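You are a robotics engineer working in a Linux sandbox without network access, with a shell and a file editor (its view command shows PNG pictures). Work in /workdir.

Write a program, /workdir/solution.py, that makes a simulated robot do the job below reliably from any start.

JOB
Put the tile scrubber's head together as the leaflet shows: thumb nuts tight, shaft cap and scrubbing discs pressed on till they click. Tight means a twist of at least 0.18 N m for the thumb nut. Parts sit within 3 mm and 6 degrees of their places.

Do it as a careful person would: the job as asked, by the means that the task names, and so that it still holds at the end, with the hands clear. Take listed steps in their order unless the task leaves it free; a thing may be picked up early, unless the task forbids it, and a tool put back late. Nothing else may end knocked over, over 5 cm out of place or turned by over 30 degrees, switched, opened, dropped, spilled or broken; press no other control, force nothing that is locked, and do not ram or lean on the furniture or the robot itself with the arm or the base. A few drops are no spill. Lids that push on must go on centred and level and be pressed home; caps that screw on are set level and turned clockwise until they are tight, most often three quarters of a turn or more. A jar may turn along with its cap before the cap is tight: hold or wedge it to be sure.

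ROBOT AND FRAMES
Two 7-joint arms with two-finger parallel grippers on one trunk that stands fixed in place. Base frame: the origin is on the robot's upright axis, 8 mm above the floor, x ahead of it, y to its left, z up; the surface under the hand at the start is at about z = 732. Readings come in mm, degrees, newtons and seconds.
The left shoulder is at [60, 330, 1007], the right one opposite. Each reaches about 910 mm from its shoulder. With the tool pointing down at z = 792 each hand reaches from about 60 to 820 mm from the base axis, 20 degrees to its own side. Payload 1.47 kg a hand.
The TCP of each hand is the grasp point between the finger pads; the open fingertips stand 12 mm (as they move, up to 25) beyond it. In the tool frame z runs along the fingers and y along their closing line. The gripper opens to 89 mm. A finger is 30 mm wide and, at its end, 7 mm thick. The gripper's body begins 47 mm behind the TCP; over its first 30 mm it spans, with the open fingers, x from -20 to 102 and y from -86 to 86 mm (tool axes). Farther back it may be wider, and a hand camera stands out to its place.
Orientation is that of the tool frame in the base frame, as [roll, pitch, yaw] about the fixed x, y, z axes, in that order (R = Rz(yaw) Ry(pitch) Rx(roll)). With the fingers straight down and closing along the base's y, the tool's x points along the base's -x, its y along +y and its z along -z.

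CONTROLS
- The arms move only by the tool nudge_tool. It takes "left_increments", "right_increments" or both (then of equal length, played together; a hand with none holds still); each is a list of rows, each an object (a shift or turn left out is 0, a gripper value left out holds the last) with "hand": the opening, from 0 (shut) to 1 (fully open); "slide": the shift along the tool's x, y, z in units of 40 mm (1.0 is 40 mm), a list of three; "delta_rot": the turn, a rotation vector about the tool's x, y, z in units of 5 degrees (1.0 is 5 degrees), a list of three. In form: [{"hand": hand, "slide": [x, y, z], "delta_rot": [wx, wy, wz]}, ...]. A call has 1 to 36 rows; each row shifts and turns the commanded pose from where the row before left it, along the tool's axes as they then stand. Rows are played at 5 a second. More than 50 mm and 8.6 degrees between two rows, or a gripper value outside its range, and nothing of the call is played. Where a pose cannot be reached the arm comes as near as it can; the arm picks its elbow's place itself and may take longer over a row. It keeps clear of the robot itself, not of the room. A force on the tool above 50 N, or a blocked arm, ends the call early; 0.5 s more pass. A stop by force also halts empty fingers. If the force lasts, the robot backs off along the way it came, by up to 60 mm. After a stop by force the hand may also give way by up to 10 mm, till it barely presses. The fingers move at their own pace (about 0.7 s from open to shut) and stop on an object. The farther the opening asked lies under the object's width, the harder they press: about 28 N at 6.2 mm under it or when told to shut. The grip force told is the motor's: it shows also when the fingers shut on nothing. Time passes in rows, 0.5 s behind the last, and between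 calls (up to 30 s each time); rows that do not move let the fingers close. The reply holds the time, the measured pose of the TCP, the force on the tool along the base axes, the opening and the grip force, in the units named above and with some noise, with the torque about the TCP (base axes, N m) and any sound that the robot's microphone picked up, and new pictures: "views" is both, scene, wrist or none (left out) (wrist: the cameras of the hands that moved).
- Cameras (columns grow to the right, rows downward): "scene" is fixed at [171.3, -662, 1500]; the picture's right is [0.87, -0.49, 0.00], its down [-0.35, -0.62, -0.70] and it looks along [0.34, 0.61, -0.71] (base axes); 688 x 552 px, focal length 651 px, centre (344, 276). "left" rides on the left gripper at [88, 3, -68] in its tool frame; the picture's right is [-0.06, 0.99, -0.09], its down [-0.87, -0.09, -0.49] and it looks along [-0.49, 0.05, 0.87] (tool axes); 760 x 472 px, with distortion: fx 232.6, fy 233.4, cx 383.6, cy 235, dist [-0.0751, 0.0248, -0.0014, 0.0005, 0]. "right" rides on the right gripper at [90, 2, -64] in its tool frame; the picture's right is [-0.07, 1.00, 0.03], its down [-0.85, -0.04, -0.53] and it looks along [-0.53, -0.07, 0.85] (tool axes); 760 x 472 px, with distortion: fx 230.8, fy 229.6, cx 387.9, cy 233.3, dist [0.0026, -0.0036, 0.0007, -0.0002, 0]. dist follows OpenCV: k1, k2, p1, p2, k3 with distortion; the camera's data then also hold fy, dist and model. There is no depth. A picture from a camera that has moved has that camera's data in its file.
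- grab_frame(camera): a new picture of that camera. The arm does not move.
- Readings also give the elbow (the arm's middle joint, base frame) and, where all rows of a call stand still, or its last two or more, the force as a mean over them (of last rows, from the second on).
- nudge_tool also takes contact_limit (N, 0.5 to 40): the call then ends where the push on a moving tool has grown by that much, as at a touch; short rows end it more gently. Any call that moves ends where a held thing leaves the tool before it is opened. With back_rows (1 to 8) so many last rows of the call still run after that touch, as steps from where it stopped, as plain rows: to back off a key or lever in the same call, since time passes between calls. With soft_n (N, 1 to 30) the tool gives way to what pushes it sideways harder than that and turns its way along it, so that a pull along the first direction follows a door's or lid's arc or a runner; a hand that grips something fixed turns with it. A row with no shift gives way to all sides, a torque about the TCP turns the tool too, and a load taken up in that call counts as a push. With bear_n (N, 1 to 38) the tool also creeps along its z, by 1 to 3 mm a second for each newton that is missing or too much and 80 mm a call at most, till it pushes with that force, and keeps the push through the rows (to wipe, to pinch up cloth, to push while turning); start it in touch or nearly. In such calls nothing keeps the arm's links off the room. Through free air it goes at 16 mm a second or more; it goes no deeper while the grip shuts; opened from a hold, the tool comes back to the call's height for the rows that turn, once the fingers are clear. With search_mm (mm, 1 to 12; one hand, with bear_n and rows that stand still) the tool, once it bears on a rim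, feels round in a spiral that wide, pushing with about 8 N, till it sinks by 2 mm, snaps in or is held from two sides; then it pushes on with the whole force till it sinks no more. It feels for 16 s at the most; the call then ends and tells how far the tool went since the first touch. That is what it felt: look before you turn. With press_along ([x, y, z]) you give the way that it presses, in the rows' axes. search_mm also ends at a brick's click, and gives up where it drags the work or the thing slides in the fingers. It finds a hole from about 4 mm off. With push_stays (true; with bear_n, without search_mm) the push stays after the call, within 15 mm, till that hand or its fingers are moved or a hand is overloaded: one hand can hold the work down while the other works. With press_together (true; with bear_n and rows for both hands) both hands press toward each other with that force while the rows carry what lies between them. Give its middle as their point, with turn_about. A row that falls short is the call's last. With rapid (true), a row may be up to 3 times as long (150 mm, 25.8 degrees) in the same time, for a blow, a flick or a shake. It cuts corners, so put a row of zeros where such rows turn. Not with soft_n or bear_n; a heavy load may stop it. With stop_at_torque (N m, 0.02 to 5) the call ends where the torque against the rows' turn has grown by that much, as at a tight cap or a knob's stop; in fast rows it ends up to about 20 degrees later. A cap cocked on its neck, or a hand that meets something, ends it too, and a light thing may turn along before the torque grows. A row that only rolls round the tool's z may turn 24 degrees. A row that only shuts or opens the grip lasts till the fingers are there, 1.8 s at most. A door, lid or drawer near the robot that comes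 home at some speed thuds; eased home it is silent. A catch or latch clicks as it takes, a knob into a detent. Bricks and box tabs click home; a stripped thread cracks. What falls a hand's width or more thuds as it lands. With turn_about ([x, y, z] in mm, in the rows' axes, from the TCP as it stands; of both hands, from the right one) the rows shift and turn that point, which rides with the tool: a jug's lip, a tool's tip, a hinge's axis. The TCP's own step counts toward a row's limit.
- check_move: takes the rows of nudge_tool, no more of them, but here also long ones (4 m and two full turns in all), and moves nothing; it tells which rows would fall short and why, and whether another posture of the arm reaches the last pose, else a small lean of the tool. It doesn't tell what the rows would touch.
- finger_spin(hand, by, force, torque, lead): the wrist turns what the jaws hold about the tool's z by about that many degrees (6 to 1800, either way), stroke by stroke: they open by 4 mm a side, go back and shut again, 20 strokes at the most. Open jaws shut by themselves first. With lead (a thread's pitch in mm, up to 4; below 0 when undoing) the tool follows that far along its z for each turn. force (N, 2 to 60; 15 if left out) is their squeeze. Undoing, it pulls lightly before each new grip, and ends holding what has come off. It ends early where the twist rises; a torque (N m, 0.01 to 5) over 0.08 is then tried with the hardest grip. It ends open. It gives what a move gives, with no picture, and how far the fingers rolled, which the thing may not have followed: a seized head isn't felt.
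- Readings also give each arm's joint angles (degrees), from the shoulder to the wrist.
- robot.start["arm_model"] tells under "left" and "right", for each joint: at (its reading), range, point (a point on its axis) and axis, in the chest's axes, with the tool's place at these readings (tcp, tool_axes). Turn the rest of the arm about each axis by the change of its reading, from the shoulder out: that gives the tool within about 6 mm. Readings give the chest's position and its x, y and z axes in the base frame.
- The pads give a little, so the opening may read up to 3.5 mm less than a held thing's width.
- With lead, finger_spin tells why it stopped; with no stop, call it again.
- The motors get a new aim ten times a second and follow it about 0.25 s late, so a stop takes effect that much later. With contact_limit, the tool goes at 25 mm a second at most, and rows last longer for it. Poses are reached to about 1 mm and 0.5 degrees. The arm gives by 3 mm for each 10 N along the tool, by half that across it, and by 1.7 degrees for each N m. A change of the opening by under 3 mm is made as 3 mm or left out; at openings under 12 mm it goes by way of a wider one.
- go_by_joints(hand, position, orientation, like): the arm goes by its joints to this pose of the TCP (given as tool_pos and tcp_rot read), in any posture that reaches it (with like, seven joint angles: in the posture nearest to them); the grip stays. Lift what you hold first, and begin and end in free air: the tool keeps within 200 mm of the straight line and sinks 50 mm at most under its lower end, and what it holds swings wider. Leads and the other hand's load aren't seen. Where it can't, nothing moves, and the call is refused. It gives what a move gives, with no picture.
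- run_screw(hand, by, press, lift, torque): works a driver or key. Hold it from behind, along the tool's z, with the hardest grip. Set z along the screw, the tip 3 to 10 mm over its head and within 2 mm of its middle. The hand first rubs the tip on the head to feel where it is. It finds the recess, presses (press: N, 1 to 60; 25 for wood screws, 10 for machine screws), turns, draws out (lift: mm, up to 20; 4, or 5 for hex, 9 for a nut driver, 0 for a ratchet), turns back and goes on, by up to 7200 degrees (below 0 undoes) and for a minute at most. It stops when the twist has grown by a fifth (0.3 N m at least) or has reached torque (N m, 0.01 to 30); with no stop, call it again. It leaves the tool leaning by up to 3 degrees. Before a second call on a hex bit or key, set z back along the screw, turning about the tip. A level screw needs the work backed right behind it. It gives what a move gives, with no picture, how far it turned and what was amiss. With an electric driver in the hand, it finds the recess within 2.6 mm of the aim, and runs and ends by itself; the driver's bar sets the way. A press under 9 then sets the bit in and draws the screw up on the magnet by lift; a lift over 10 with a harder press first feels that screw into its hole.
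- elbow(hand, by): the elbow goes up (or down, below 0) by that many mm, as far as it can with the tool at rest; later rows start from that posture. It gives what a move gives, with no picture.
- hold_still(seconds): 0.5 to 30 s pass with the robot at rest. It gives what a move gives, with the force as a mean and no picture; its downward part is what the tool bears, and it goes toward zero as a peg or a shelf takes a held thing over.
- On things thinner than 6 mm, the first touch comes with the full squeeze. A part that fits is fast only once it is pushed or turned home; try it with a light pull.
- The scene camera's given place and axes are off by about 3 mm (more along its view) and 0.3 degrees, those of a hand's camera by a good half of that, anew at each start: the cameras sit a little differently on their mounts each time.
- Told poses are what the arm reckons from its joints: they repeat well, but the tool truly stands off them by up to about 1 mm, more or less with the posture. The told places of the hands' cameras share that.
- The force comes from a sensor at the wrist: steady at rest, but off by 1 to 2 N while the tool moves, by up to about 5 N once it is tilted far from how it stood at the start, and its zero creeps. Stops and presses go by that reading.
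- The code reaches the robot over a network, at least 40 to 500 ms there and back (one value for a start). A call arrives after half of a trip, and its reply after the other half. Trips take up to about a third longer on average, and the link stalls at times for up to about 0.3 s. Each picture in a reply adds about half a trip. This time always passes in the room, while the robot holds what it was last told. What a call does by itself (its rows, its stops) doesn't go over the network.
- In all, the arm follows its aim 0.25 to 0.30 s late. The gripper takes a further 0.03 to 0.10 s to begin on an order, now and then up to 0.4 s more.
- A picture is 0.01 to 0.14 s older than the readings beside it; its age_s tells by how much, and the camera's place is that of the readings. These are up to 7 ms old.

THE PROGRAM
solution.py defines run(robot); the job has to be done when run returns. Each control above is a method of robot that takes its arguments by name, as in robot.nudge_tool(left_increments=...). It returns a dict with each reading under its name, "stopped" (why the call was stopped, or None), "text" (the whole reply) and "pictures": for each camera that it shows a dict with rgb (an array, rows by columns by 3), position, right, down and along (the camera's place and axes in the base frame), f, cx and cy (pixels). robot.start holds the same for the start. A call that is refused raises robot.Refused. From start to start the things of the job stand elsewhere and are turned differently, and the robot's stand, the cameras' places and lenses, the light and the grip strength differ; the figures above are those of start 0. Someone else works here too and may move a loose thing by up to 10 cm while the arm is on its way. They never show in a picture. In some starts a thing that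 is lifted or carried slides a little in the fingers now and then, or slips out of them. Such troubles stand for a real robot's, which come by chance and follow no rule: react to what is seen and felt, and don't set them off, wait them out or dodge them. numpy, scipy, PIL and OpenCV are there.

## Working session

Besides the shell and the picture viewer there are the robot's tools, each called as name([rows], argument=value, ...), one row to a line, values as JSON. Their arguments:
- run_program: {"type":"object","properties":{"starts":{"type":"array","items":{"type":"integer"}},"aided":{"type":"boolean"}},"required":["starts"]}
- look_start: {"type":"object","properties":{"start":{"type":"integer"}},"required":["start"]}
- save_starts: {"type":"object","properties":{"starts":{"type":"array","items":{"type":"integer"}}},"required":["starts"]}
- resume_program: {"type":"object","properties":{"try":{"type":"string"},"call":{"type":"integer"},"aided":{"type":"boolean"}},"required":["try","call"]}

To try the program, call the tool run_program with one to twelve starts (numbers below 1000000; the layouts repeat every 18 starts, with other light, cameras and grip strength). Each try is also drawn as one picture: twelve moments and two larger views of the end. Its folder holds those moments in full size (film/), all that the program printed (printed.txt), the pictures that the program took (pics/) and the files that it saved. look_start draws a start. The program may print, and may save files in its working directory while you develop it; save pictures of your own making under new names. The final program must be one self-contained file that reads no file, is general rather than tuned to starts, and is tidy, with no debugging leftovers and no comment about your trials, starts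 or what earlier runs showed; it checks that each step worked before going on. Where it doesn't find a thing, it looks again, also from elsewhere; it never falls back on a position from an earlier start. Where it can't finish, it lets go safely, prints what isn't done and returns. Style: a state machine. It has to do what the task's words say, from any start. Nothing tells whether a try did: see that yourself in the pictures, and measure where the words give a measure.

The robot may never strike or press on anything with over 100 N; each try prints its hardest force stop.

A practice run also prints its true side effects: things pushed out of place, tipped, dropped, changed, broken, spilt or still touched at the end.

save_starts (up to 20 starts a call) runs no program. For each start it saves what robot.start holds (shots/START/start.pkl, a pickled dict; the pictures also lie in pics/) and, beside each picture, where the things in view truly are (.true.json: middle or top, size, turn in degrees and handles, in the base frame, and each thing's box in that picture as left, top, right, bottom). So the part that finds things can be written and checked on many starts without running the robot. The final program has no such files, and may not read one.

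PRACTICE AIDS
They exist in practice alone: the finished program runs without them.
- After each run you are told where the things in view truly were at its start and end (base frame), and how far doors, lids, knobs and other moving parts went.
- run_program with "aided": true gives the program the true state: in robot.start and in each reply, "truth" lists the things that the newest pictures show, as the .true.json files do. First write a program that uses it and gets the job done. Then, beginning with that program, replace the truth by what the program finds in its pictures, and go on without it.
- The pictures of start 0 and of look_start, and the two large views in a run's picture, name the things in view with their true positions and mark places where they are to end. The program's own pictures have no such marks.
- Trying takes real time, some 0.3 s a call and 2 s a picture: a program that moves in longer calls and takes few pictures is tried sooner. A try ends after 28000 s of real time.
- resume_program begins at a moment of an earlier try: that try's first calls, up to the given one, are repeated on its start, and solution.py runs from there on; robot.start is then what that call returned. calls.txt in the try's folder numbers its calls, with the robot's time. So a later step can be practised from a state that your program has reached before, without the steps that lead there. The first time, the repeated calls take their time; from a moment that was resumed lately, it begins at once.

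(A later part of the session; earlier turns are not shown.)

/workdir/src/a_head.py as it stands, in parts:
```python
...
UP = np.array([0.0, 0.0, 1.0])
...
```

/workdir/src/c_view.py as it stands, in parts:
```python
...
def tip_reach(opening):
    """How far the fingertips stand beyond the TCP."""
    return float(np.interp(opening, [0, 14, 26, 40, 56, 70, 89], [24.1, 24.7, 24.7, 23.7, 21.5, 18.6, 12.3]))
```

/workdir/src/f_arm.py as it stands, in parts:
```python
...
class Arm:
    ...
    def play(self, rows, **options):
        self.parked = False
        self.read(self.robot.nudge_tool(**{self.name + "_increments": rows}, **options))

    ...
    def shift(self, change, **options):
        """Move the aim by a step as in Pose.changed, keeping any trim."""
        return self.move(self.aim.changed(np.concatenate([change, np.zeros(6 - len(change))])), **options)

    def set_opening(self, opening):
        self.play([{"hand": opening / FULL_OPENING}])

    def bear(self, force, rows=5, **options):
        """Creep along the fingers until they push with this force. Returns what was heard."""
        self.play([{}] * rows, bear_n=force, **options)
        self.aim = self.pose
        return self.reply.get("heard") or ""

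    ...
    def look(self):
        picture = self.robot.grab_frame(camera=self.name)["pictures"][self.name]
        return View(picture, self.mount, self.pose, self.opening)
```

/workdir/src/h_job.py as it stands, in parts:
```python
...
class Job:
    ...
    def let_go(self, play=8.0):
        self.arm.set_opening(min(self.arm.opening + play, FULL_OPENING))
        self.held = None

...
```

```bash
cd /workdir && cat dev/mk dev/spy.py dev/lib.py dev/lg dev/viz.py; ls runs; ls runs/011_start4 | head -30; nproc; free -g
```

```text
#!/bin/bash
# mk            -> dev build;  mk final -> clean build;  mk STATEFILE -> dev build resuming from that state
cd /workdir
if [ "$1" = final ]; then cat src/*.py | grep -v '#D$' > solution.py
else
  cat src/*.py dev/spy.py > solution.py
  [ -n "$EXTRA" ] && cat $EXTRA >> solution.py
  if [ -n "$1" ]; then
    python3 - "$1" <<'P'
import sys
s=open('solution.py').read()
s=s.replace("        state = self.locate\n","        state = restore(self, pickle.loads(%r))\n"%open(sys.argv[1],'rb').read())
open('solution.py','w').write(s)
P
  fi
fi
python3 -c "import solution" && wc -l solution.py


import pickle, time
class Spy:
    def __init__(s,robot):
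        s.r=robot;s.start=robot.start;s.Refused=robot.Refused;s.n=0;s.truth=robot.start.get('truth');s.last=robot.start;s.f=open('log.txt','w');s.t0=time.time();s.meta={}
    def __getattr__(s,name):
        def f(**kw):
            try: r=getattr(s.r,name)(**kw)
            except s.Refused as e:
                s.f.write(f'REFUSED {name} {e}\n');s.f.flush();raise
            s.n+=1
            if name=='grab_frame':
                s.truth=r.get('truth')
                pic=r['pictures'][kw['camera']]
                pickle.dump({'pic':{k:v for k,v in pic.items() if k!='rgb'},'png':cv2.imencode('.png',pic['rgb'])[1],'cam':kw['camera'],'truth':s.truth,'meta':dict(s.meta),'last':{k:v for k,v in s.last.items() if k not in('pictures','truth')}},open(f'v{s.n:04d}.pkl','wb'))
                s.f.write(f"{s.n} pic {kw['camera']}\n")
            elif name=='check_move': s.f.write(f"{s.n} check {r['text'][:200]!r}\n")
            else:
                s.last=r;h=kw.get('hand') or ('left' if 'left_increments' in kw else 'right')
                std=('tool_pos','tcp_rot','contact_force','wrist_torque','grip_width','finger_force','joint angles','elbow','mean force')
                ex={k:(v[:110] if k=='stopped' else v) for k,v in r.items() if v and not(k.split('_',1)[-1] in std or 'allow' in k or k.startswith('chest') or k.startswith('stopped ') or k in('t','text','pictures','truth'))}
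                a={k:(len(v) if k.endswith('increments') else round(v,2) if isinstance(v,float) else v) for k,v in kw.items() if k not in('hand','position','orientation','like')}
                a=' '.join(f"{'n' if k.endswith('ments') else k}={v}" for k,v in a.items())
                s.f.write(f"{s.n} t{r['t']} {name[:6]} {h[0]} {a} P{r[h+'_tool_pos']} R{r[h+'_tcp_rot']} F{r[h+'_contact_force']} Tz{r[h+'_wrist_torque'][2]} w{r[h+'_grip_width']} {ex or ''} |J{[int(j) for j in r[h+'_joint angles']]} T{r[h+'_wrist_torque']} g{r[h+'_finger_force']} rt{time.time()-s.t0:.0f}\n".replace(', ',','))
            s.f.flush();return r
        return f
    def note(s,*a):
        s.f.write('# '+' '.join(str(np.round(x,2)) if isinstance(x,(float,np.ndarray)) else str(x) for x in a)+'\n');s.f.flush()
SPY=[None]
np.set_printoptions(precision=2,suppress=True,linewidth=200)
def spy(robot):
    SPY[0]=Spy(robot);return SPY[0]
def note(*a):
    if SPY[0] is None: return
    SPY[0].note(*a)
    if a[0]=='STATE':
        import sys
        job=sys._getframe(1).f_locals['self'];S=SPY[0]
        S.meta={x.name:x.mount for x in job.arms};S.meta['tag']=a[1]
        P=lambda p:None if p is None else (p.p,p.R)
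        Q=lambda q:None if q is None else (LEAFLET_ORDER.index(q.kind),P(q.pose),q.score)
        b=job.bench
        if b:
            st=dict(state=a[1],arm=job.arms.index(job.arm),arms=[(x.mount,P(x.housing),x.parked,P(x.aim)) for x in job.arms],housing=P(b.housing),board=P(b.board),loose=[Q(q) for q in b.loose],fitted=[Q(q) for q in b.fitted],part=b.loose.index(job.part) if job.part in b.loose else Q(job.part),place=job.place,held=P(job.held),grasp=job.grasp and (P(job.grasp.tool),job.grasp.width,job.grasp.opening,job.grasp.pitch,job.grasp.square))
            S.meta['st']=st
            pickle.dump(st,open(f's{S.n:04d}_{a[1]}.pkl','wb'))
def restore(job,st):
    P=lambda p:None if p is None else Pose(*p)
    Q=lambda q:None if q is None else Part(LEAFLET_ORDER[q[0]],P(q[1]),q[2])
    for x,(m,h,k,aim) in zip(job.arms,st['arms']): x.mount[:]=m;x.housing=P(h);x.parked=k;x.aim=P(aim)
    job.arm=job.arms[st['arm']];b=job.bench=Bench(P(st['housing']));b.board=P(st['board']);b.loose=[Q(q) for q in st['loose']];b.fitted=[Q(q) for q in st['fitted']]
    job.part=b.loose[st['part']] if isinstance(st['part'],int) else Q(st['part']);job.place=st['place'];job.held=P(st['held']);job.grasp=st['grasp'] and Grasp(P(st['grasp'][0]),*st['grasp'][1:])
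    return getattr(job,st['state'])
def report(job):
    b=job.bench;note('FOUND',len(b.loose),'+',len(b.fitted),'missing',[k.name for k in LEAFLET_ORDER if b.missing(k)],'odd',[(p.kind.name,round(p.pose.tilt),round(p.score,2)) for p in b.loose if not b.stands_on_board(p)])
import sys,pickle,glob,json,time,os;sys.path.insert(0,'/workdir/dev')
for f in sorted(glob.glob('/workdir/src/*.py')): exec(compile(open(f).read(),f,'exec'))
import viz
np.set_printoptions(precision=2,suppress=True,linewidth=200)
def ld(f):
    d=pickle.load(open(f,'rb'))
    if 'png' in d: d['pic']['rgb']=cv2.imdecode(d['png'],1)
    return d
def lv(f,mount=None):
    d=ld(f);h=d['cam'];l=d['last']
    if h=='scene': return View(d['pic'])
    if mount is None: mount=d.get('meta',{}).get(h,np.zeros(6))
    v=View(d['pic'],mount,Pose(l[h+'_tool_pos'],Rotation.from_euler('xyz',l[h+'_tcp_rot'],degrees=True).as_matrix()),l[h+'_grip_width'])
    v.truth=d.get('truth');v.meta=d.get('meta');v.cam=h;v.file=f;return v
KINDS={k.name.split()[-1]:k for k in LEAFLET_ORDER};SHAPES={n:k.shape for n,k in KINDS.items()}
def truth(s):
    th={}
    for c in ['scene','right','left']:
        for t in json.load(open(f'/workdir/shots/{s%18}/pics/000_{c}.true.json'))['things']: th[(t['name'],tuple(t['centre']))]=dict(t,kind=t['name'].split()[-1])
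    return list(th.values())
def true_housing(s):
    h=[t for t in truth(s) if t['kind']=='housing'][0]
    return standing(at_height(np.array(h['centre'])-26.5*toward(h['yaw']+90),h['foot_top_z'][0]),h['yaw']+90)
def show(v,c,half,things=(),n=250,gain=1.3):
    c=np.array(c,float);uv=v.project(c);sc=n/(2*half*v.focal[0]/max(v.pose.local(c)[2],1))
    M=np.array([[sc,0,n/2-uv[0]*sc],[0,sc,n/2-uv[1]*sc]]);im=cv2.warpAffine(np.clip(v.rgb*gain,0,255).astype(np.uint8),M,(n,n),flags=cv2.INTER_CUBIC)
    for sh,P in things:
        for u in (v.outline(sh,P)[1]-uv)*sc+n/2:
            x,y=u.round().astype(int)
            if 0<=x<n-1 and 0<=y<n-1: im[y:y+2,x:x+2]=(0,255,0)
    return im
def data010(s):
    cal=pickle.load(open('/workdir/dev/cal010.pkl','rb'))
    A=[]
    for f in sorted(glob.glob(f'/workdir/runs/010_start{s}/v*.pkl')):
        v=lv(f);v.remount(cal[s,v.cam][0]);A.append(v)
    return A,Pose(*cal[s,'right'][1:])
S010=(1,5,6,8,9,12,13,14,15,16,17,26)
exec(open('/workdir/dev/spy.py').read())
def views_of(run,tag=None):
    out=[]
    for f in sorted(glob.glob(f'/workdir/runs/{run}/v*.pkl')):
        if tag is None or pickle.load(open(f,'rb'))['meta'].get('tag')==tag: out.append(f)
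    return out
def held_part(v):
    st=v.meta['st'];return Part(LEAFLET_ORDER[st['part'][0]],v.tool@Pose(*st['held']))
#!/bin/bash
# lg run from to
awk -v a=$2 -v b=$3 '{ if ($1+0>0) n=$1+0; if (n>=a && n<=b && $2!="pic") print }' /workdir/runs/$1/log.txt | sed -e 's/ |J.*//' -e 's/nudge_ //' -e 's/the force on the tool changed by as much.*/touch}/' -e "s/{'stopped': .stopped in/{/" -e 's/ (\(left\|right\) hand)//' -e 's/contact_limit/cl/' -e 's/R\[-\?1[78][09]\.[0-9],-\?0\.[0-9],/R[/' | cut -c1-${4:-260}
import numpy as np, cv2, pickle, json
from PIL import Image
def load(f):
    if f.endswith('.pkl'): return pickle.load(open(f,'rb'))['pic']
    d=json.load(open(f[:-4]+'.json')); d={k:(np.array(v) if isinstance(v,list) else v) for k,v in d.items()}
    d['rgb']=np.array(Image.open(f).convert('RGB')); return d
def proj(p,X):
    R=np.array([p['right'],p['down'],p['along']]);c=(np.asarray(X,float)-p['position'])@R.T
    x,y=c[...,0]/c[...,2],c[...,1]/c[...,2];k1,k2,p1,p2,k3=p.get('dist',np.zeros(5));r=x*x+y*y;g=1+r*(k1+r*(k2+r*k3))
    return np.stack([p['f']*(x*g+2*p1*x*y+p2*(r+2*x*x))+p['cx'],p.get('fy',p['f'])*(y*g+p1*(r+2*y*y)+2*p2*x*y)+p['cy']],-1)
def crop(p,c,half,n=300,gain=1.0):
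    c=np.array(c,float);a=c-p['position'];a/=np.linalg.norm(a)
    u=np.cross(p['down'],a);u/=np.linalg.norm(u);v=np.cross(a,u)
    t=np.linspace(half,-half,n);X=c+t[None,:,None]*u+t[:,None,None]*v
    uv=proj(p,X).astype(np.float32)
    return np.clip(cv2.remap(p['rgb'],uv[...,0],uv[...,1],cv2.INTER_CUBIC)*gain,0,255).astype(np.uint8)
def grid(ims,cols,out='m.png'):
    h=max(i.shape[0] for i in ims);w=max(i.shape[1] for i in ims)
    W=np.zeros((h*((len(ims)+cols-1)//cols),w*cols,3),np.uint8)
    for k,i in enumerate(ims):
        if i.ndim==2: i=np.dstack([i]*3)
        W[h*(k//cols):h*(k//cols)+i.shape[0],w*(k%cols):w*(k%cols)+i.shape[1]]=i
    Image.fromarray(W).save(out)
002_start0
005_start0
006_start0
007_start0
008_start0
008_start18
009_start0
009_start4
010_start1
010_start12
010_start13
010_start14
010_start15
010_start16
010_start17
010_start26
010_start5
010_start6
010_start8
010_start9
011_start0
011_start4
calls.txt
film
film.png
log.txt
pics
printed.txt
s0020_survey.pkl
s0039_approach.pkl
s0039_choose.pkl
s0043_pick.pkl
s0049_align.pkl
s0059_insert.pkl
s0061_verify.pkl
s0064_approach.pkl
s0064_choose.pkl
s0069_pick.pkl
s0075_align.pkl
s0085_insert.pkl
s0087_press.pkl
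s0088_verify.pkl
s0091_approach.pkl
s0091_choose.pkl
s0096_pick.pkl
s0102_align.pkl
s0112_insert.pkl
s0114_verify.pkl
s0117_approach.pkl
s0117_choose.pkl
s0122_pick.pkl
s0128_align.pkl
2
               total        used        free      shared  buff/cache   available
Mem:               3           0           3           0           0           3
Swap:              0           0           0
```

```bash
cd /workdir && ls runs/011_start4/s*.pkl | xargs -n1 basename | tr '\n' ' ' | sed 's/.pkl//g'; echo; head -5 runs/011_start4/calls.txt | cut -c1-200; sed -n 84,92p runs/011_start4/calls.txt | cut -c1-200; dev/lg 011_start4 64 92 230
```

```text
s0020_survey s0039_approach s0039_choose s0043_pick s0049_align s0059_insert s0061_verify s0064_approach s0064_choose s0069_pick s0075_align s0085_insert s0087_press s0088_verify s0091_approach s0091_choose s0096_pick s0102_align s0112_insert s0114_verify s0117_approach s0117_choose s0122_pick s0128_align s0131_set_down s0149_approach s0149_choose s0154_pick s0160_align s0163_set_down s0181_approach s0181_choose s0186_pick s0192_align s0195_set_down s0213_approach s0213_choose s0218_pick s0224_align s0227_set_down s0245_approach s0245_choose s0250_pick s0256_align s0259_set_down s0277_approach s0277_choose s0282_pick s0288_align s0291_set_down s0309_approach s0309_choose s0314_pick s0320_align s0323_set_down s0341_approach s0341_choose s0346_pick s0352_align s0355_set_down s0373_approach s0373_choose s0378_pick s0384_align s0387_set_down s0405_approach s0405_choose s0410_pick s0416_align s0419_set_down s0437_approach s0437_choose s0442_pick s0448_align s0451_set_down s0469_approach s0469_choose s0474_pick s0480_align s0483_set_down s0500_approach s0500_choose s0504_pick s0510_align s0513_set_down s0530_approach s0530_choose s0534_pick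 s0540_align s0545_insert s0547_verify s0550_approach s0550_choose s0554_pick s0560_align s0563_set_down s0580_approach s0580_choose s0584_pick s0590_align s0593_set_down s0610_approach s0610_choose s0614_pick s0620_align s0623_set_down s0640_approach s0640_choose s0644_pick s0650_align s0653_set_down s0670_approach s0670_choose s0674_pick s0680_align s0683_set_down s0700_approach s0700_choose s0704_pick s0710_align s0713_set_down s0730_approach s0730_choose s0734_pick s0740_align s0743_set_down s0760_approach s0760_choose s0764_pick s0770_align s0780_insert s0782_verify s0785_approach s0785_choose s0790_pick s0796_align s0801_insert s0803_verify s0806_approach s0806_choose s0811_pick s0817_align s0825_insert s0827_verify s0830_approach s0830_choose s0835_pick s0841_align s0846_insert s0848_verify s0851_approach s0851_choose s0856_pick s0862_align s0872_insert s0874_verify s0877_approach s0877_choose s0882_pick s0888_align s0898_insert s0900_screw s0921_recover s0922_set_down s0926_recover s0928_approach s0928_choose s0931_pick s0937_align s0947_insert s0962_screw s0967_verify s0970_approach s0970_choose s0974_pick s0980_align s0990_insert s0993_screw s0998_verify s1001_choose s1001_survey s1020_choose s1020_inspect s1030_approach s1035_pick s1041_set_down s1058_choose s1058_inspect s1069_approach s1074_pick s1080_set_down s1097_approach s1097_choose s1102_pick s1108_align s1113_insert s1116_screw s1137_recover s1138_set_down s1142_recover s1144_choose s1144_survey s1205_recover s1206_choose s1206_survey s1267_finish 
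1 5.2 s go_by_joints
2 10.1 s go_by_joints
3 13.3 s nudge_tool
4 13.5 s grab_frame
5 16.3 s nudge_tool
84 133.4 s nudge_tool
85 134.3 s nudge_tool
86 135.8 s nudge_tool
87 137.0 s nudge_tool
88 140.7 s nudge_tool
89 143.1 s nudge_tool
90 144.2 s nudge_tool
91 144.3 s grab_frame
92 145.6 s nudge_tool
# SEATED pinion 0.55 0.03 1.05
# STATE choose
# PART shaft cap [ 69.84 176.92   5.98] 0.0 to [0. 0. 0.]
# STATE approach
# grasp costs [2.33 2.33 2.33]
65 t110.4 l n=2 P[565.1,-17.6,893.3] R[2.0] F[0.0,-0.5,-0.1] Tz0.0 w24.0 
66 t112.8 go_by_ l  P[349.7,430.0,1010.1] R[90.3] F[0.1,0.1,-0.2] Tz0.0 w24.0 
67 check 'every row is in reach'
# check {'stopped': None, 'every row is in reach': '', 'pictures': {}}
# grasp left (np.float64(75.0), array([0., 0., 0.])) 0.0 16 32 [ 0.    0.   20.95]
68 t116.2 l n=9 P[621.9,163.0,893.5] R[74.7] F[0.5,0.0,0.2] Tz0.0 w31.9 
# STATE pick
70 t118.1 l n=4 P[622.4,163.8,797.7] R[74.7] F[0.1,-0.5,0.4] Tz0.0 w31.9 
# close 0.55 [-0.52  0.32  0.  ]
# two views [-0.03 -0.23  0.  ] free [-0.4  -1.47 -1.85]
72 t120.7 l n=4 cl=5 P[621.7,163.5,779.6] R[74.7] F[0.8,-0.1,-0.2] Tz0.01 w31.9 
73 t121.8 l n=1 P[621.6,163.5,779.4] R[74.7] F[0.5,-0.1,0.1] Tz0.01 w15.2 
# held [ 0.78  0.01 25.84]
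74 t122.8 l n=2 P[621.6,163.6,800.1] R[74.7] F[0.4,-0.1,-0.1] Tz0.0 w15.2 
75 t124.3 l n=4 P[621.3,163.3,893.1] R[74.8] F[0.2,0.2,-0.4] Tz0.0 w15.2 
# STATE align
76 t126.2 l n=5 P[563.2,-17.6,893.6] R[54.8] F[-0.1,-0.1,0.1] Tz0.01 w15.2 
77 t127.3 l n=1 P[563.3,-17.4,860.5] R[54.8] F[0.3,-0.1,-0.1] Tz0.01 w15.2 
# inhand shaft cap 0.4 [ 0.14  0.44 -0.  ] 0.0 free 0.78 [-1.12  0.07  1.84] [ 0.61  6.88 -0.01]
# housing 0.71 [-0.04  0.05  0.  ] 0.04 free [0.03 0.03 0.22]
79 t128.5 l n=1 P[563.6,-17.5,861.0] R[54.8] F[0.3,-0.3,0.2] Tz0.0 w15.2 
80 t129.8 l n=3 cl=5 P[563.7,-17.7,848.8] R[54.8] F[0.1,-0.3,0.3] Tz0.01 w15.2 
81 t130.7 l n=1 P[563.1,-16.7,849.3] R[54.8] F[0.2,0.0,0.4] Tz0.01 w15.2 
82 t131.6 l n=1 P[563.1,-17.7,849.9] R[54.8] F[0.1,-0.2,0.4] Tz0.0 w15.2 
83 t132.5 l n=1 P[563.2,-17.6,849.6] R[54.8] F[0.0,0.0,0.1] Tz0.0 w15.2 
84 t133.4 l n=1 P[563.2,-17.6,849.6] R[54.8] F[0.1,-0.1,0.0] Tz0.0 w15.2 
85 t134.3 l n=1 P[563.2,-17.6,849.6] R[54.8] F[-0.1,0.1,0.2] Tz0.0 w15.2 
# miss [-0.08  0.29 -0.2   0.06  0.08  0.  ]
# STATE insert
86 t135.8 l n=4 cl=4.0 P[563.3,-17.5,842.7] R[54.8] F[1.1,-0.9,0.5] Tz0.01 w15.2 
87 t137.0 l n=2 cl=4.0 P[563.5,-17.3,839.8] R[54.8] F[-0.1,0.0,0.9] Tz0.01 w15.2 { row 2: touch}
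# height 60.4 [-0.38 -0.01]
# STATE press
88 t140.7 l n=15 bear_n=37.0 P[563.9,-18.3,834.8] R[54.8] F[-12.6,10.7,36.1] Tz0.04 w15.6 
# pressed  55.41
# STATE verify
89 t143.1 l n=1 P[563.9,-18.1,836.7] R[54.9] F[0.2,-0.3,0.3] Tz0.0 w23.1 
90 t144.2 l n=2 P[563.7,-16.2,841.1] R[54.9] F[0.3,-0.2,-0.1] Tz0.0 w23.1 
# SEATED shaft cap 0.51 1.2 0.1
# STATE choose
# PART bush [-85.16 265.12  10.83] 0.0 to [-21.    36.37   0.  ]
# STATE approach
# grasp costs [1.34 1.34 1.34]
92 t145.6 l n=2 P[563.1,-17.3,877.2] R[54.8] F[0.4,-0.1,-0.1] Tz0.0 w23.1 
```

View /workdir/runs/011_start4/film.png

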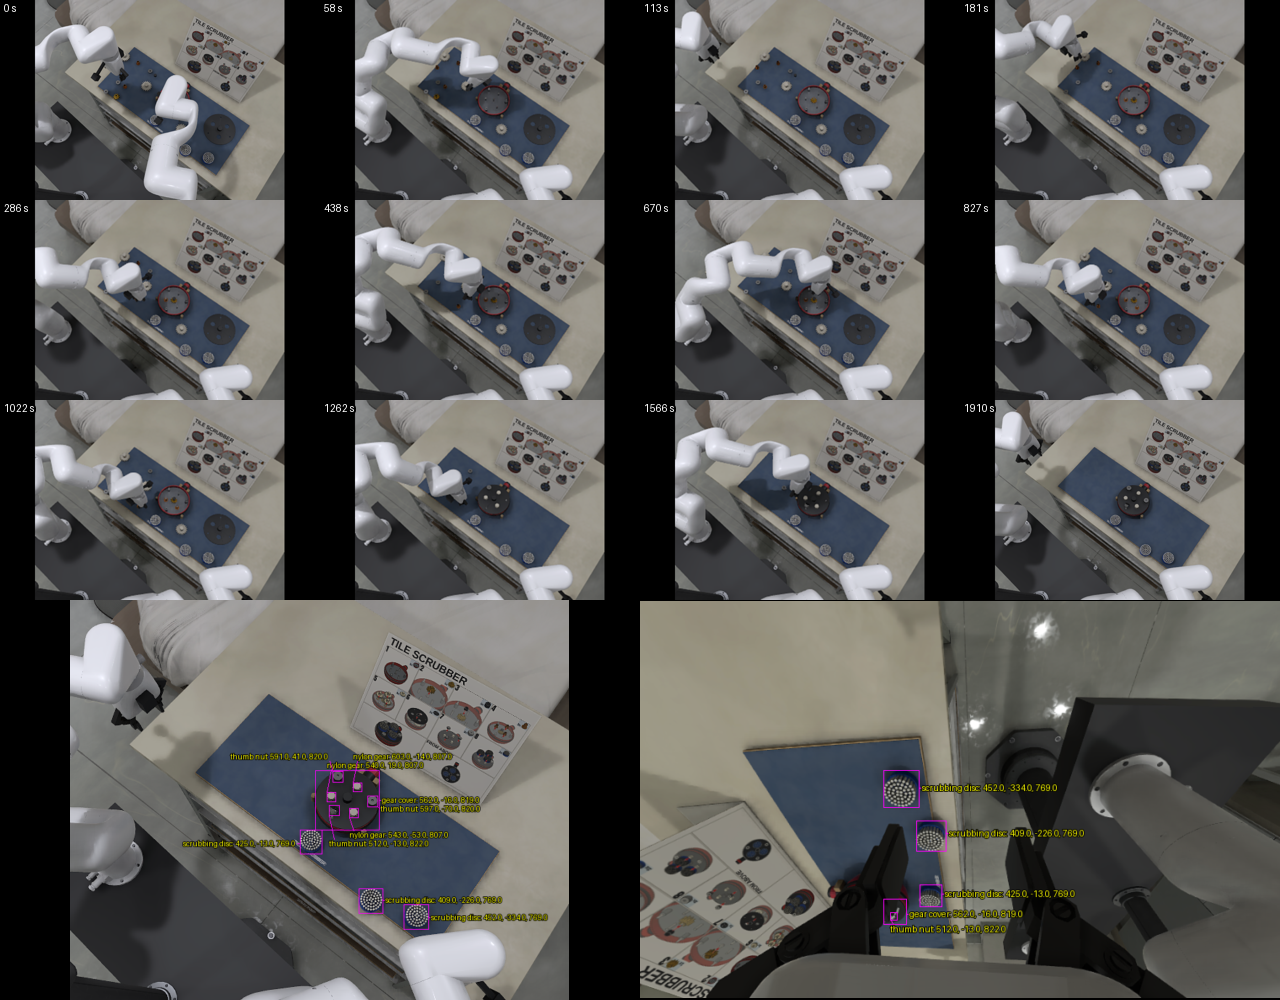

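```bash
cd /workdir && grep -E "^(87|88|89|90|92) " runs/011_start4/log.txt; grep -n "STATE press" runs/011_start0/log.txt; grep -A9 "STATE press" runs/011_start0/log.txt | cut -c1-420; dev/lg 011_start4 898 923 200
```

```text
87 t137.0 nudge_ l n=2 contact_limit=4.0 P[563.5,-17.3,839.8] R[-179.5,-0.2,54.8] F[-0.1,0.0,0.9] Tz0.01 w15.2 {'stopped': 'stopped in row 2 (left hand): the force on the tool changed by as much as was asked; the commanded pose now li'} |J[4,42,40,88,-30,61,107] T[0.01,0.01,0.01] g27.9 rt129
88 t140.7 nudge_ l n=15 bear_n=37.0 P[563.9,-18.3,834.8] R[-180.0,-0.5,54.8] F[-12.6,10.7,36.1] Tz0.04 w15.6  |J[5,42,39,88,-30,60,107] T[0.31,0.29,0.04] g27.8 rt137
89 t143.1 nudge_ l n=1 P[563.9,-18.1,836.7] R[180.0,-0.5,54.9] F[0.2,-0.3,0.3] Tz0.0 w23.1  |J[5,42,39,88,-29,60,107] T[0.04,0.04,0.0] g0.1 rt140
90 t144.2 nudge_ l n=2 P[563.7,-16.2,841.1] R[-179.6,-0.1,54.9] F[0.3,-0.2,-0.1] Tz0.0 w23.1  |J[4,41,39,88,-29,60,106] T[0.05,0.04,0.0] g0.1 rt141
92 t145.6 nudge_ l n=2 P[563.1,-17.3,877.2] R[-179.6,-0.1,54.8] F[0.4,-0.1,-0.1] Tz0.0 w23.1  |J[4,39,40,86,-26,65,105] T[0.0,0.07,0.0] g0.0 rt143
196:# STATE press
# STATE press
121 t176.9 nudge_ r n=15 bear_n=37.0 P[538.8,-4.4,817.3] R[-180.0,-0.1,10.0] F[0.5,0.8,0.9] Tz0.0 w15.0 {'stopped': 'stopped in row 15 (right hand): the force on the tool passed its limit at 50 N (the readings are from after th','stops so far': '1,the hardest at 50 N'} |J[7,34,31,100,-22,51,38] T[-0.05,-0.01,0.0] g28.1 rt196
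# pressed  46.51
# STATE verify
122 t177.9 nudge_ r n=1 P[538.5,-4.5,818.3] R[-180.0,-0.1,9.9] F[-0.3,0.2,1.3] Tz0.01 w22.4 {'heard': 'snap','stops so far': '1,the hardest at 50 N'} |J[7,34,31,100,-22,51,38] T[-0.03,-0.04,0.01] g0.1 rt198
123 t178.9 nudge_ r n=2 P[538.8,-4.9,848.2] R[-180.0,-0.2,9.9] F[-0.1,0.2,-0.2] Tz0.0 w22.4 {'stops so far': '1,the hardest at 50 N'} |J[7,31,32,99,-20,54,37] T[-0.04,-0.01,0.0] g0.1 rt200
124 pic right
# SEATED shaft cap 0.17 0.61 0.0
# NOT SEATED
# STATE choose
898 t1181.9 l n=1 P[592.8,40.8,857.2] R[69.8] F[-0.2,-0.1,-0.4] Tz0.0 w25.5 
# miss [ 0.32  0.62  0.2  -0.03 -0.09  0.  ]
# STATE insert
899 t1183.2 l n=3 cl=4.0 P[592.6,41.0,851.5] R[69.8] F[-0.5,-0.2,0.2] Tz0.0 w25.5 
900 t1184.4 l n=3 cl=4.0 P[592.6,40.8,847.6] R[69.8] F[-0.5,-0.2,0.8] Tz0.0 w25.5 { row 3: touch}
# height 64.2 [0.52 0.62]
# STATE screw
901 t1188.5 l n=13 stop_at_torque=0.1 bear_n=3 P[592.2,40.5,847.0] R[161.6] F[-2.5,-2.3,0.5] Tz0.02 w25.5 
# stroke 0 64.2 63.6 [0.01 0.01 0.02] [-2.5 -2.3  0.5]
902 t1192.3 l n=14 P[593.1,41.3,847.1] R[104.4] F[-0.8,-0.3,0.1] Tz-0.01 w33.7 
903 t1193.2 l n=1 P[594.3,42.0,846.3] R[104.2] F[-0.7,-0.2,0.2] Tz-0.01 w33.7 
904 t1198.9 l n=14 stop_at_torque=0.1 bear_n=3 P[591.8,40.8,845.2] R[166.9] F[-5.3,-1.7,3.0] Tz0.02 w25.5 
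# stroke 1 63.46 61.8 [0.11 0.07 0.02] [-5.3 -1.7  3. ]
905 t1203.1 l n=14 P[594.2,42.1,844.1] R[107.1] F[-0.8,-0.2,0.7] Tz0.0 w32.3 
906 t1204.0 l n=1 P[594.7,42.9,844.5] R[106.9] F[-1.0,0.0,0.8] Tz0.0 w32.3 
907 t1208.9 l n=14 stop_at_torque=0.1 P[592.2,41.2,843.2] R[169.7] F[-4.9,-2.6,0.6] Tz0.01 w25.5 
# stroke 2 62.63 59.8 [-0.09  0.08  0.01] [-4.9 -2.6  0.6]
908 t1213.0 l n=14 P[595.2,42.2,844.6] R[107.0] F[-0.4,-0.5,0.3] Tz0.0 w33.2 
909 t1213.9 l n=1 P[595.4,42.6,844.6] R[106.7] F[-0.7,-0.4,0.4] Tz0.0 w33.2 
910 t1218.6 l n=14 stop_at_torque=0.1 P[593.0,41.2,843.4] R[170.4] F[-3.5,-2.5,0.1] Tz0.02 w25.3 
# stroke 3 61.81 60.0 [0.05 0.08 0.02] [-3.5 -2.5  0.1]
911 t1222.7 l n=14 P[595.4,43.2,845.2] R[107.2] F[0.1,-0.2,0.5] Tz0.0 w33.2 
912 t1223.6 l n=1 P[594.7,42.6,844.0] R[106.9] F[0.0,0.0,0.5] Tz0.0 w33.2 
913 t1228.7 l n=14 stop_at_torque=0.1 P[592.8,41.5,843.1] R[169.6] F[-3.9,-1.6,0.4] Tz0.01 w24.9 
# stroke 4 60.98 59.7 [-0.1   0.06  0.01] [-3.9 -1.6  0.4]
914 t1232.4 l n=14 P[594.5,43.1,843.8] R[107.7] F[-0.5,-0.5,0.4] Tz0.0 w32.8 
915 t1233.3 l n=1 P[594.2,42.7,843.8] R[107.4] F[-0.5,-0.4,0.5] Tz0.0 w32.8 
916 t1237.6 l n=14 stop_at_torque=0.1 P[592.4,42.0,842.2] R[170.0] F[-4.9,-1.2,0.2] Tz0.02 w24.9 
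# stroke 5 60.16 58.8 [ 0.02 -0.06  0.02] [-4.9 -1.2  0.2]
917 t1241.7 l n=14 P[594.0,41.7,842.9] R[107.4] F[-0.2,-0.4,0.2] Tz0.0 w32.8 
918 t1242.6 l n=1 P[594.1,42.1,842.7] R[107.1] F[-0.5,-0.4,0.2] Tz0.0 w32.8 
919 t1247.1 l n=14 stop_at_torque=0.1 P[593.5,41.8,841.7] R[170.4] F[-0.6,-1.2,0.6] Tz0.02 w24.9 
# stroke 6 59.33 58.3 [ 0.09 -0.06  0.02] [-0.6 -1.2  0.6]
920 t1250.9 l n=14 P[594.0,42.6,842.7] R[106.5] F[-0.1,-0.7,0.5] Tz0.01 w33.2 
921 t1251.8 l n=1 P[593.1,41.9,841.7] R[106.6] F[-0.3,-0.3,0.5] Tz0.0 w33.2 
REFUSED nudge_tool the rows must be a list of 1 to 36 entries
# TROUBLE the rows must be a list of 1 to 36 entries
# STATE recover
922 t1253.0 l n=2 P[593.0,41.8,893.1] R[106.6] F[-0.7,0.1,0.3] Tz0.0 w33.2 
# STATE set_down
# set down costs [4.93 4.93 4.93]
923 check 'every row is in reach'
# check {'stopped': None, 'every row is in reach': '', 'pictures': {}}
```

```bash
cd /workdir && dev/lg 011_start4 92 102 200; grep -h "stopped" runs/0*/log.txt | sed -e "s/.*'stopped': '//" -e 's/[0-9.]\+/N/g' | cut -c1-130 | sort | uniq -c | sort -rn | head; ls runs/008_start0 runs/009_start0 | head -30; grep -rh "commanded pose now" runs/*/printed.txt | head -3 | cut -c1-700
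```

```text
92 t145.6 l n=2 P[563.1,-17.3,877.2] R[54.8] F[0.4,-0.1,-0.1] Tz0.0 w23.1 
93 t147.9 go_by_ l  P[349.4,430.1,1010.1] R[89.9] F[0.0,-0.3,-0.2] Tz0.01 w23.1 
94 check 'every row is in reach'
# check {'stopped': None, 'every row is in reach': '', 'pictures': {}}
# grasp left (np.float64(75.0), array([0., 0., 0.])) 0.0 14 30 [ 0.   0.  22.1]
95 t150.7 l n=6 P[463.2,243.4,893.3] R[75.4] F[0.1,-0.5,0.1] Tz0.0 w30.4 
# STATE pick
97 t152.4 l n=3 P[462.6,242.8,806.4] R[74.8] F[-0.1,-0.2,0.2] Tz0.01 w30.4 
# close 0.73 [-0.34 -0.13  0.  ]
# two views [ 0.02 -0.01  0.  ] free [-0.12 -0.61 -0.82]
99 t155.2 l n=5 cl=5 P[462.2,242.2,786.7] R[74.8] F[0.5,-0.1,0.0] Tz0.01 w30.4 
100 t156.3 l n=1 P[462.3,242.1,786.7] R[74.8] F[0.5,-0.3,0.0] Tz0.01 w12.8 
# held [ 0.    0.   33.13]
101 t157.3 l n=2 P[462.2,242.4,806.1] R[74.8] F[0.0,-0.3,-0.5] Tz0.0 w12.8 
102 t158.7 l n=3 P[462.0,242.4,893.2] R[74.8] F[0.0,0.0,-0.3] Tz0.0 w12.8 
# STATE align
     93 # check {'stopped': None, 'every row is in reach': '', 'pictures': {}}
     41 stopped in row N (left hand): the force on the tool changed by as much as was asked; the commanded pose now li','stops so far': 'N
     21 stopped in row N (left hand): the force on the tool changed by as much as was asked; the commanded pose now li'} |J[N,N,N,N,-N,N,N
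     17 stopped in row N (left hand): it sank and bears again,or is held from two sides; the commanded pose is now th','the left tool went
     13 stopped in row N (left hand): the force on the tool changed by as much as was asked; the commanded pose now l'} |J[N,N,N,N,-N,N,N]
     10 stopped in row N (right hand): the force on the tool changed by as much as was asked; the commanded pose now l'} |J[-N,N,N,N,-N,N,
     10 stopped in row N (left hand): the force on the tool changed by as much as was asked; the commanded pose now l'} |J[-N,N,N,N,-N,N,N
      8 stopped in row N (left hand): the force on the tool changed by as much as was asked; the commanded pose now li'} |J[-N,N,N,N,-N,N,
      6 stopped in row N (right hand): the force on the tool changed by as much as was asked; the commanded pose now l'} |J[-N,-N,N,N,N,N,
      5 stopped in row N (right hand): it sank and bears again,or is held from two sides; the commanded pose is now t','the right tool wen
runs/008_start0:
bush_a.pkl
bush_u.pkl
bush_v.pkl
calls.txt
film
film.png
nut_a.pkl
nut_u.pkl
nut_v.pkl
pics
printed.txt
solution.py

runs/009_start0:
calls.txt
film
film.png
log.txt
pics
printed.txt
solution.py
v0005.pkl
v0007.pkl
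v0009.pkl
v0011.pkl
v0015.pkl
v0017.pkl
v0019.pkl
v0021.pkl
down t 37.1 [395.3, 278.9, 774.9] [-179.9, 0.0, 90.1] F [-0.2, -0.1, -0.6] T [0.01, -0.04, 0.0] w 35.3 28.1 {'stopped': "stopped in row 1 (left hand): the force on the tool changed by as much as was asked; the commanded pose now lies on the row's line, as far along as the tool got", 'stopped in row 1 (left hand)': "the force on the tool changed by as much as was asked; the commanded pose now lies on the row's line, as far along as the tool got"} 
down t 57.9 [478.3, 348.7, 774.3] [180.0, -0.2, 89.9] F [-0.1, 0.1, -0.3] T [-0.01, -0.01, 0.0] w 13.6 27.9 {'stopped': "stopped in row 1 (left hand): the force on the tool changed by as much as was asked; the commanded pose now lies on the row's line, as far along as the tool got", 'stopped in row 1 (left hand)': "the force on the tool changed by as much as was asked; the commanded pose now lies on the row's line, as far along as the tool got"} 
down t 79.1 [405.7, 200.2, 769.1] [179.9, -0.3, 90.0] F [-0.4, 0.3, 0.1] T [-0.04, -0.01, 0.0] w 24.8 27.9 {'stopped': "stopped in row 1 (left hand): the force on the tool changed by as much as was asked; the commanded pose now lies on the row's line, as far along as the tool got", 'stopped in row 1 (left hand)': "the force on the tool changed by as much as was asked; the commanded pose now lies on the row's line, as far along as the tool got"} 
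```

```bash
cd /workdir && cat > dev/x1.py <<'E'
def _press(self):
    arm=self.arm
    def say(tag): print(tag, arm.pose.p, arm.force, arm.opening, {k:v for k,v in arm.reply.items() if v and not k.startswith(('left_','right_','chest')) and k not in('text','pictures')})
    self.let_go(); say('open')
    arm.shift(18*UP, stride=9); say('up')
    arm.set_opening(0); say('shut')
    arm.shift(-20*UP, contact_limit=3, stride=2); say('touch')
    print('tip height', arm.pose.p[2]-tip_reach(0)-self.bench.housing.p[2])
    for f in (5,10,15,20,25,30,35,38):
        arm.bear(f, rows=5); say(f'bear {f}')
    print(arm.reply['text'])
    arm.play([{}]*2); say('still')
    arm.shift(2*UP); say('up2')
    arm.shift(2*UP); say('up2')
    arm.shift(10*UP); say('up10')
    arm.shift(20*UP); say('up20')
    arm.set_opening(40); arm.look()
    return None
Job.press=_press
E
EXTRA=dev/x1.py dev/mk runs/011_start4/s0087_press.pkl
```

```text
1444 solution.py
```

resume_program(try="011_start4", call=87)

```text
start 4: the program ran to its end; ended at 162 s after 19 calls; force stops 0; side effects: none; picture: runs/012_start4/film.png
truly, at the start (base frame, mm): brass pinion middle [389.0, 235.0, 764.0], turned -158.0 degrees; gear cover middle [613.0, -287.0, 765.0], turned 1.0 degrees; bronze bush middle [518.0, 358.0, 764.0], turned 66.0 degrees; nylon gear middle [480.0, -142.0, 770.0], turned 96.0 degrees; bronze bush middle [462.0, 243.0, 764.0], turned 95.0 degrees; nylon gear middle [541.0, 156.0, 770.0], turned -49.0 degrees; bronze bush middle [616.0, 288.0, 764.0], turned 20.0 degrees; nylon gear middle [595.0, 372.0, 770.0], turned 160.0 degrees; shaft cap middle [622.0, 165.0, 759.0], turned 59.0 degrees; thumb nut middle [620.0, 201.0, 761.0], turned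 144.0 degrees; scrubbing disc middle [425.0, -13.0, 769.0], turned -12.0 degrees; thumb nut middle [371.0, 296.0, 761.0], turned 65.0 degrees; scrubbing disc middle [409.0, -226.0, 769.0], turned -37.0 degrees; thumb nut middle [453.0, 286.0, 761.0], turned -32.0 degrees; scrubbing disc middle [452.0, -334.0, 769.0], turned 35.0 degrees; scrubber housing middle [591.0, -14.0, 789.0], turned -86.0 degrees
truly, at the end (base frame, mm): brass pinion middle [565.0, -17.0, 801.0], turned -178.0 degrees; gear cover middle [613.0, -287.0, 765.0], turned 1.0 degrees; bronze bush middle [518.0, 358.0, 764.0], turned 66.0 degrees; nylon gear middle [480.0, -142.0, 770.0], turned 96.0 degrees; bronze bush middle [462.0, 243.0, 764.0], turned 95.0 degrees; nylon gear middle [541.0, 156.0, 770.0], turned -49.0 degrees; bronze bush middle [616.0, 288.0, 764.0], turned 20.0 degrees; nylon gear middle [595.0, 372.0, 770.0], turned 160.0 degrees; shaft cap middle [565.0, -17.0, 819.0], turned 39.0 degrees; thumb nut middle [620.0, 201.0, 761.0], turned 144.0 degrees; scrubbing disc middle [425.0, -13.0, 769.0], turned -12.0 degrees; thumb nut middle [371.0, 296.0, 761.0], turned 65.0 degrees; scrubbing disc middle [409.0, -226.0, 769.0], turned -37.0 degrees; thumb nut middle [453.0, 286.0, 761.0], turned -32.0 degrees; scrubbing disc middle [452.0, -334.0, 769.0], turned 35.0 degrees; scrubber housing middle [591.0, -15.0, 789.0], turned -86.0 degrees
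0.8  4.9] 0.0 {'t': 143.9, "left joints allow a turn about the tool's z of": [300.0, -80.0]}
bear 10 [563.4 -17.3 849.8] [-2.5  2.3 10.9] 0.0 {'t': 145.6, "left joints allow a turn about the tool's z of": [300.0, -80.0]}
bear 15 [563.5 -17.4 849.7] [-4.1  3.5 14.3] 0.0 {'t': 147.3, "left joints allow a turn about the tool's z of": [300.0, -80.0]}
bear 20 [563.6 -17.5 849.4] [-6.3  5.9 20.5] 0.0 {'t': 149.0, "left joints allow a turn about the tool's z of": [300.0, -80.0]}
bear 25 [563.8 -17.6 848.9] [-8.   7.5 25. ] 0.0 {'t': 150.7, "left joints allow a turn about the tool's z of": [300.0, -80.0]}
bear 30 [564.2 -17.7 849.1] [-10.5   9.6  31.6] 0.0 {'t': 152.4, "left joints allow a turn about the tool's z of": [300.0, -80.0], 'heard': 'snap'}
bear 35 [564.5 -18.3 848.8] [-10.3  10.8  35.2] 0.0 {'t': 154.1, "left joints allow a turn about the tool's z of": [300.0, -110.0]}
bear 38 [564.9 -18.6 848.7] [-9.6  9.9 37.2] 0.0 {'t': 155.8, "left joints allow a turn about the tool's z of": [300.0, -110.0]}
t: 155.8
left_tool_pos: [564.9, -18.6, 848.7]
left_tcp_rot: [179.7, -0.5, 54.9]
left_contact_force: [-9.6, 9.9, 37.2]
left_mean force: [-9.93, 10.41, 37.36]
left_wrist_torque: [0.32, 0.3, -0.01]
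left_grip_width: 0.0
left_finger_force: 21.7
left_joint angles: [4.9, 41.4, 39.6, 87.9, -29.3, 61.1, 106.7]
left_elbow: [279.9, 277.2, 1199.8]
right_tool_pos: [349.1, -429.3, 1010.0]
right_tcp_rot: [-179.9, -0.2, -89.9]
right_contact_force: [0.0, -0.1, -0.2]
right_mean force: [-0.04, -0.03, -0.22]
right_wrist_torque: [0.0, 0.01, 0.01]
right_grip_width: 88.9
right_finger_force: 0.1
right_joint angles: [-37.6, -35.3, 15.0, 140.3, 8.8, 74.2, 62.2]
right_elbow: [-33.0, -241.2, 1275.1]
left joints allow a turn about the tool's z of: [300.0, -110.0]
chest position: [-1.0, 0.1, 1007.2]
chest axes: [[1.0, 0.0, 0.0009], [0.0, 1.0, -0.0003], [-0.0009, 0.0003, 1.0]]
still [565.3 -18.8 848.7] [-8.8  9.4 37.5] 0.0 {'t': 156.9, "left joints allow a turn about the tool's z of": [300.0, -110.0]}
up2 [565.6 -19.2 847.8] [-6.4  6.5 31.2] 0.0 {'t': 157.8, "left joints allow a turn about the tool's z of": [300.0, -110.0]}
up2 [565.6 -19.2 847.8] [-5.6  5.4 28.6] 0.0 {'t': 158.7, "left joints allow a turn about the tool's z of": [300.0, -110.0]}
up10 [565.5 -18.8 849.1] [-0.5  0.7 14.9] 0.0 {'t': 159.6, "left joints allow a turn about the tool's z of": [300.0, -80.0]}
up20 [562.3 -16.9 857.4] [-0.2 -0.5 -0.3] 0.0 {'t': 160.5, "left joints allow a turn about the tool's z of": [300.0, -80.0]}
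```

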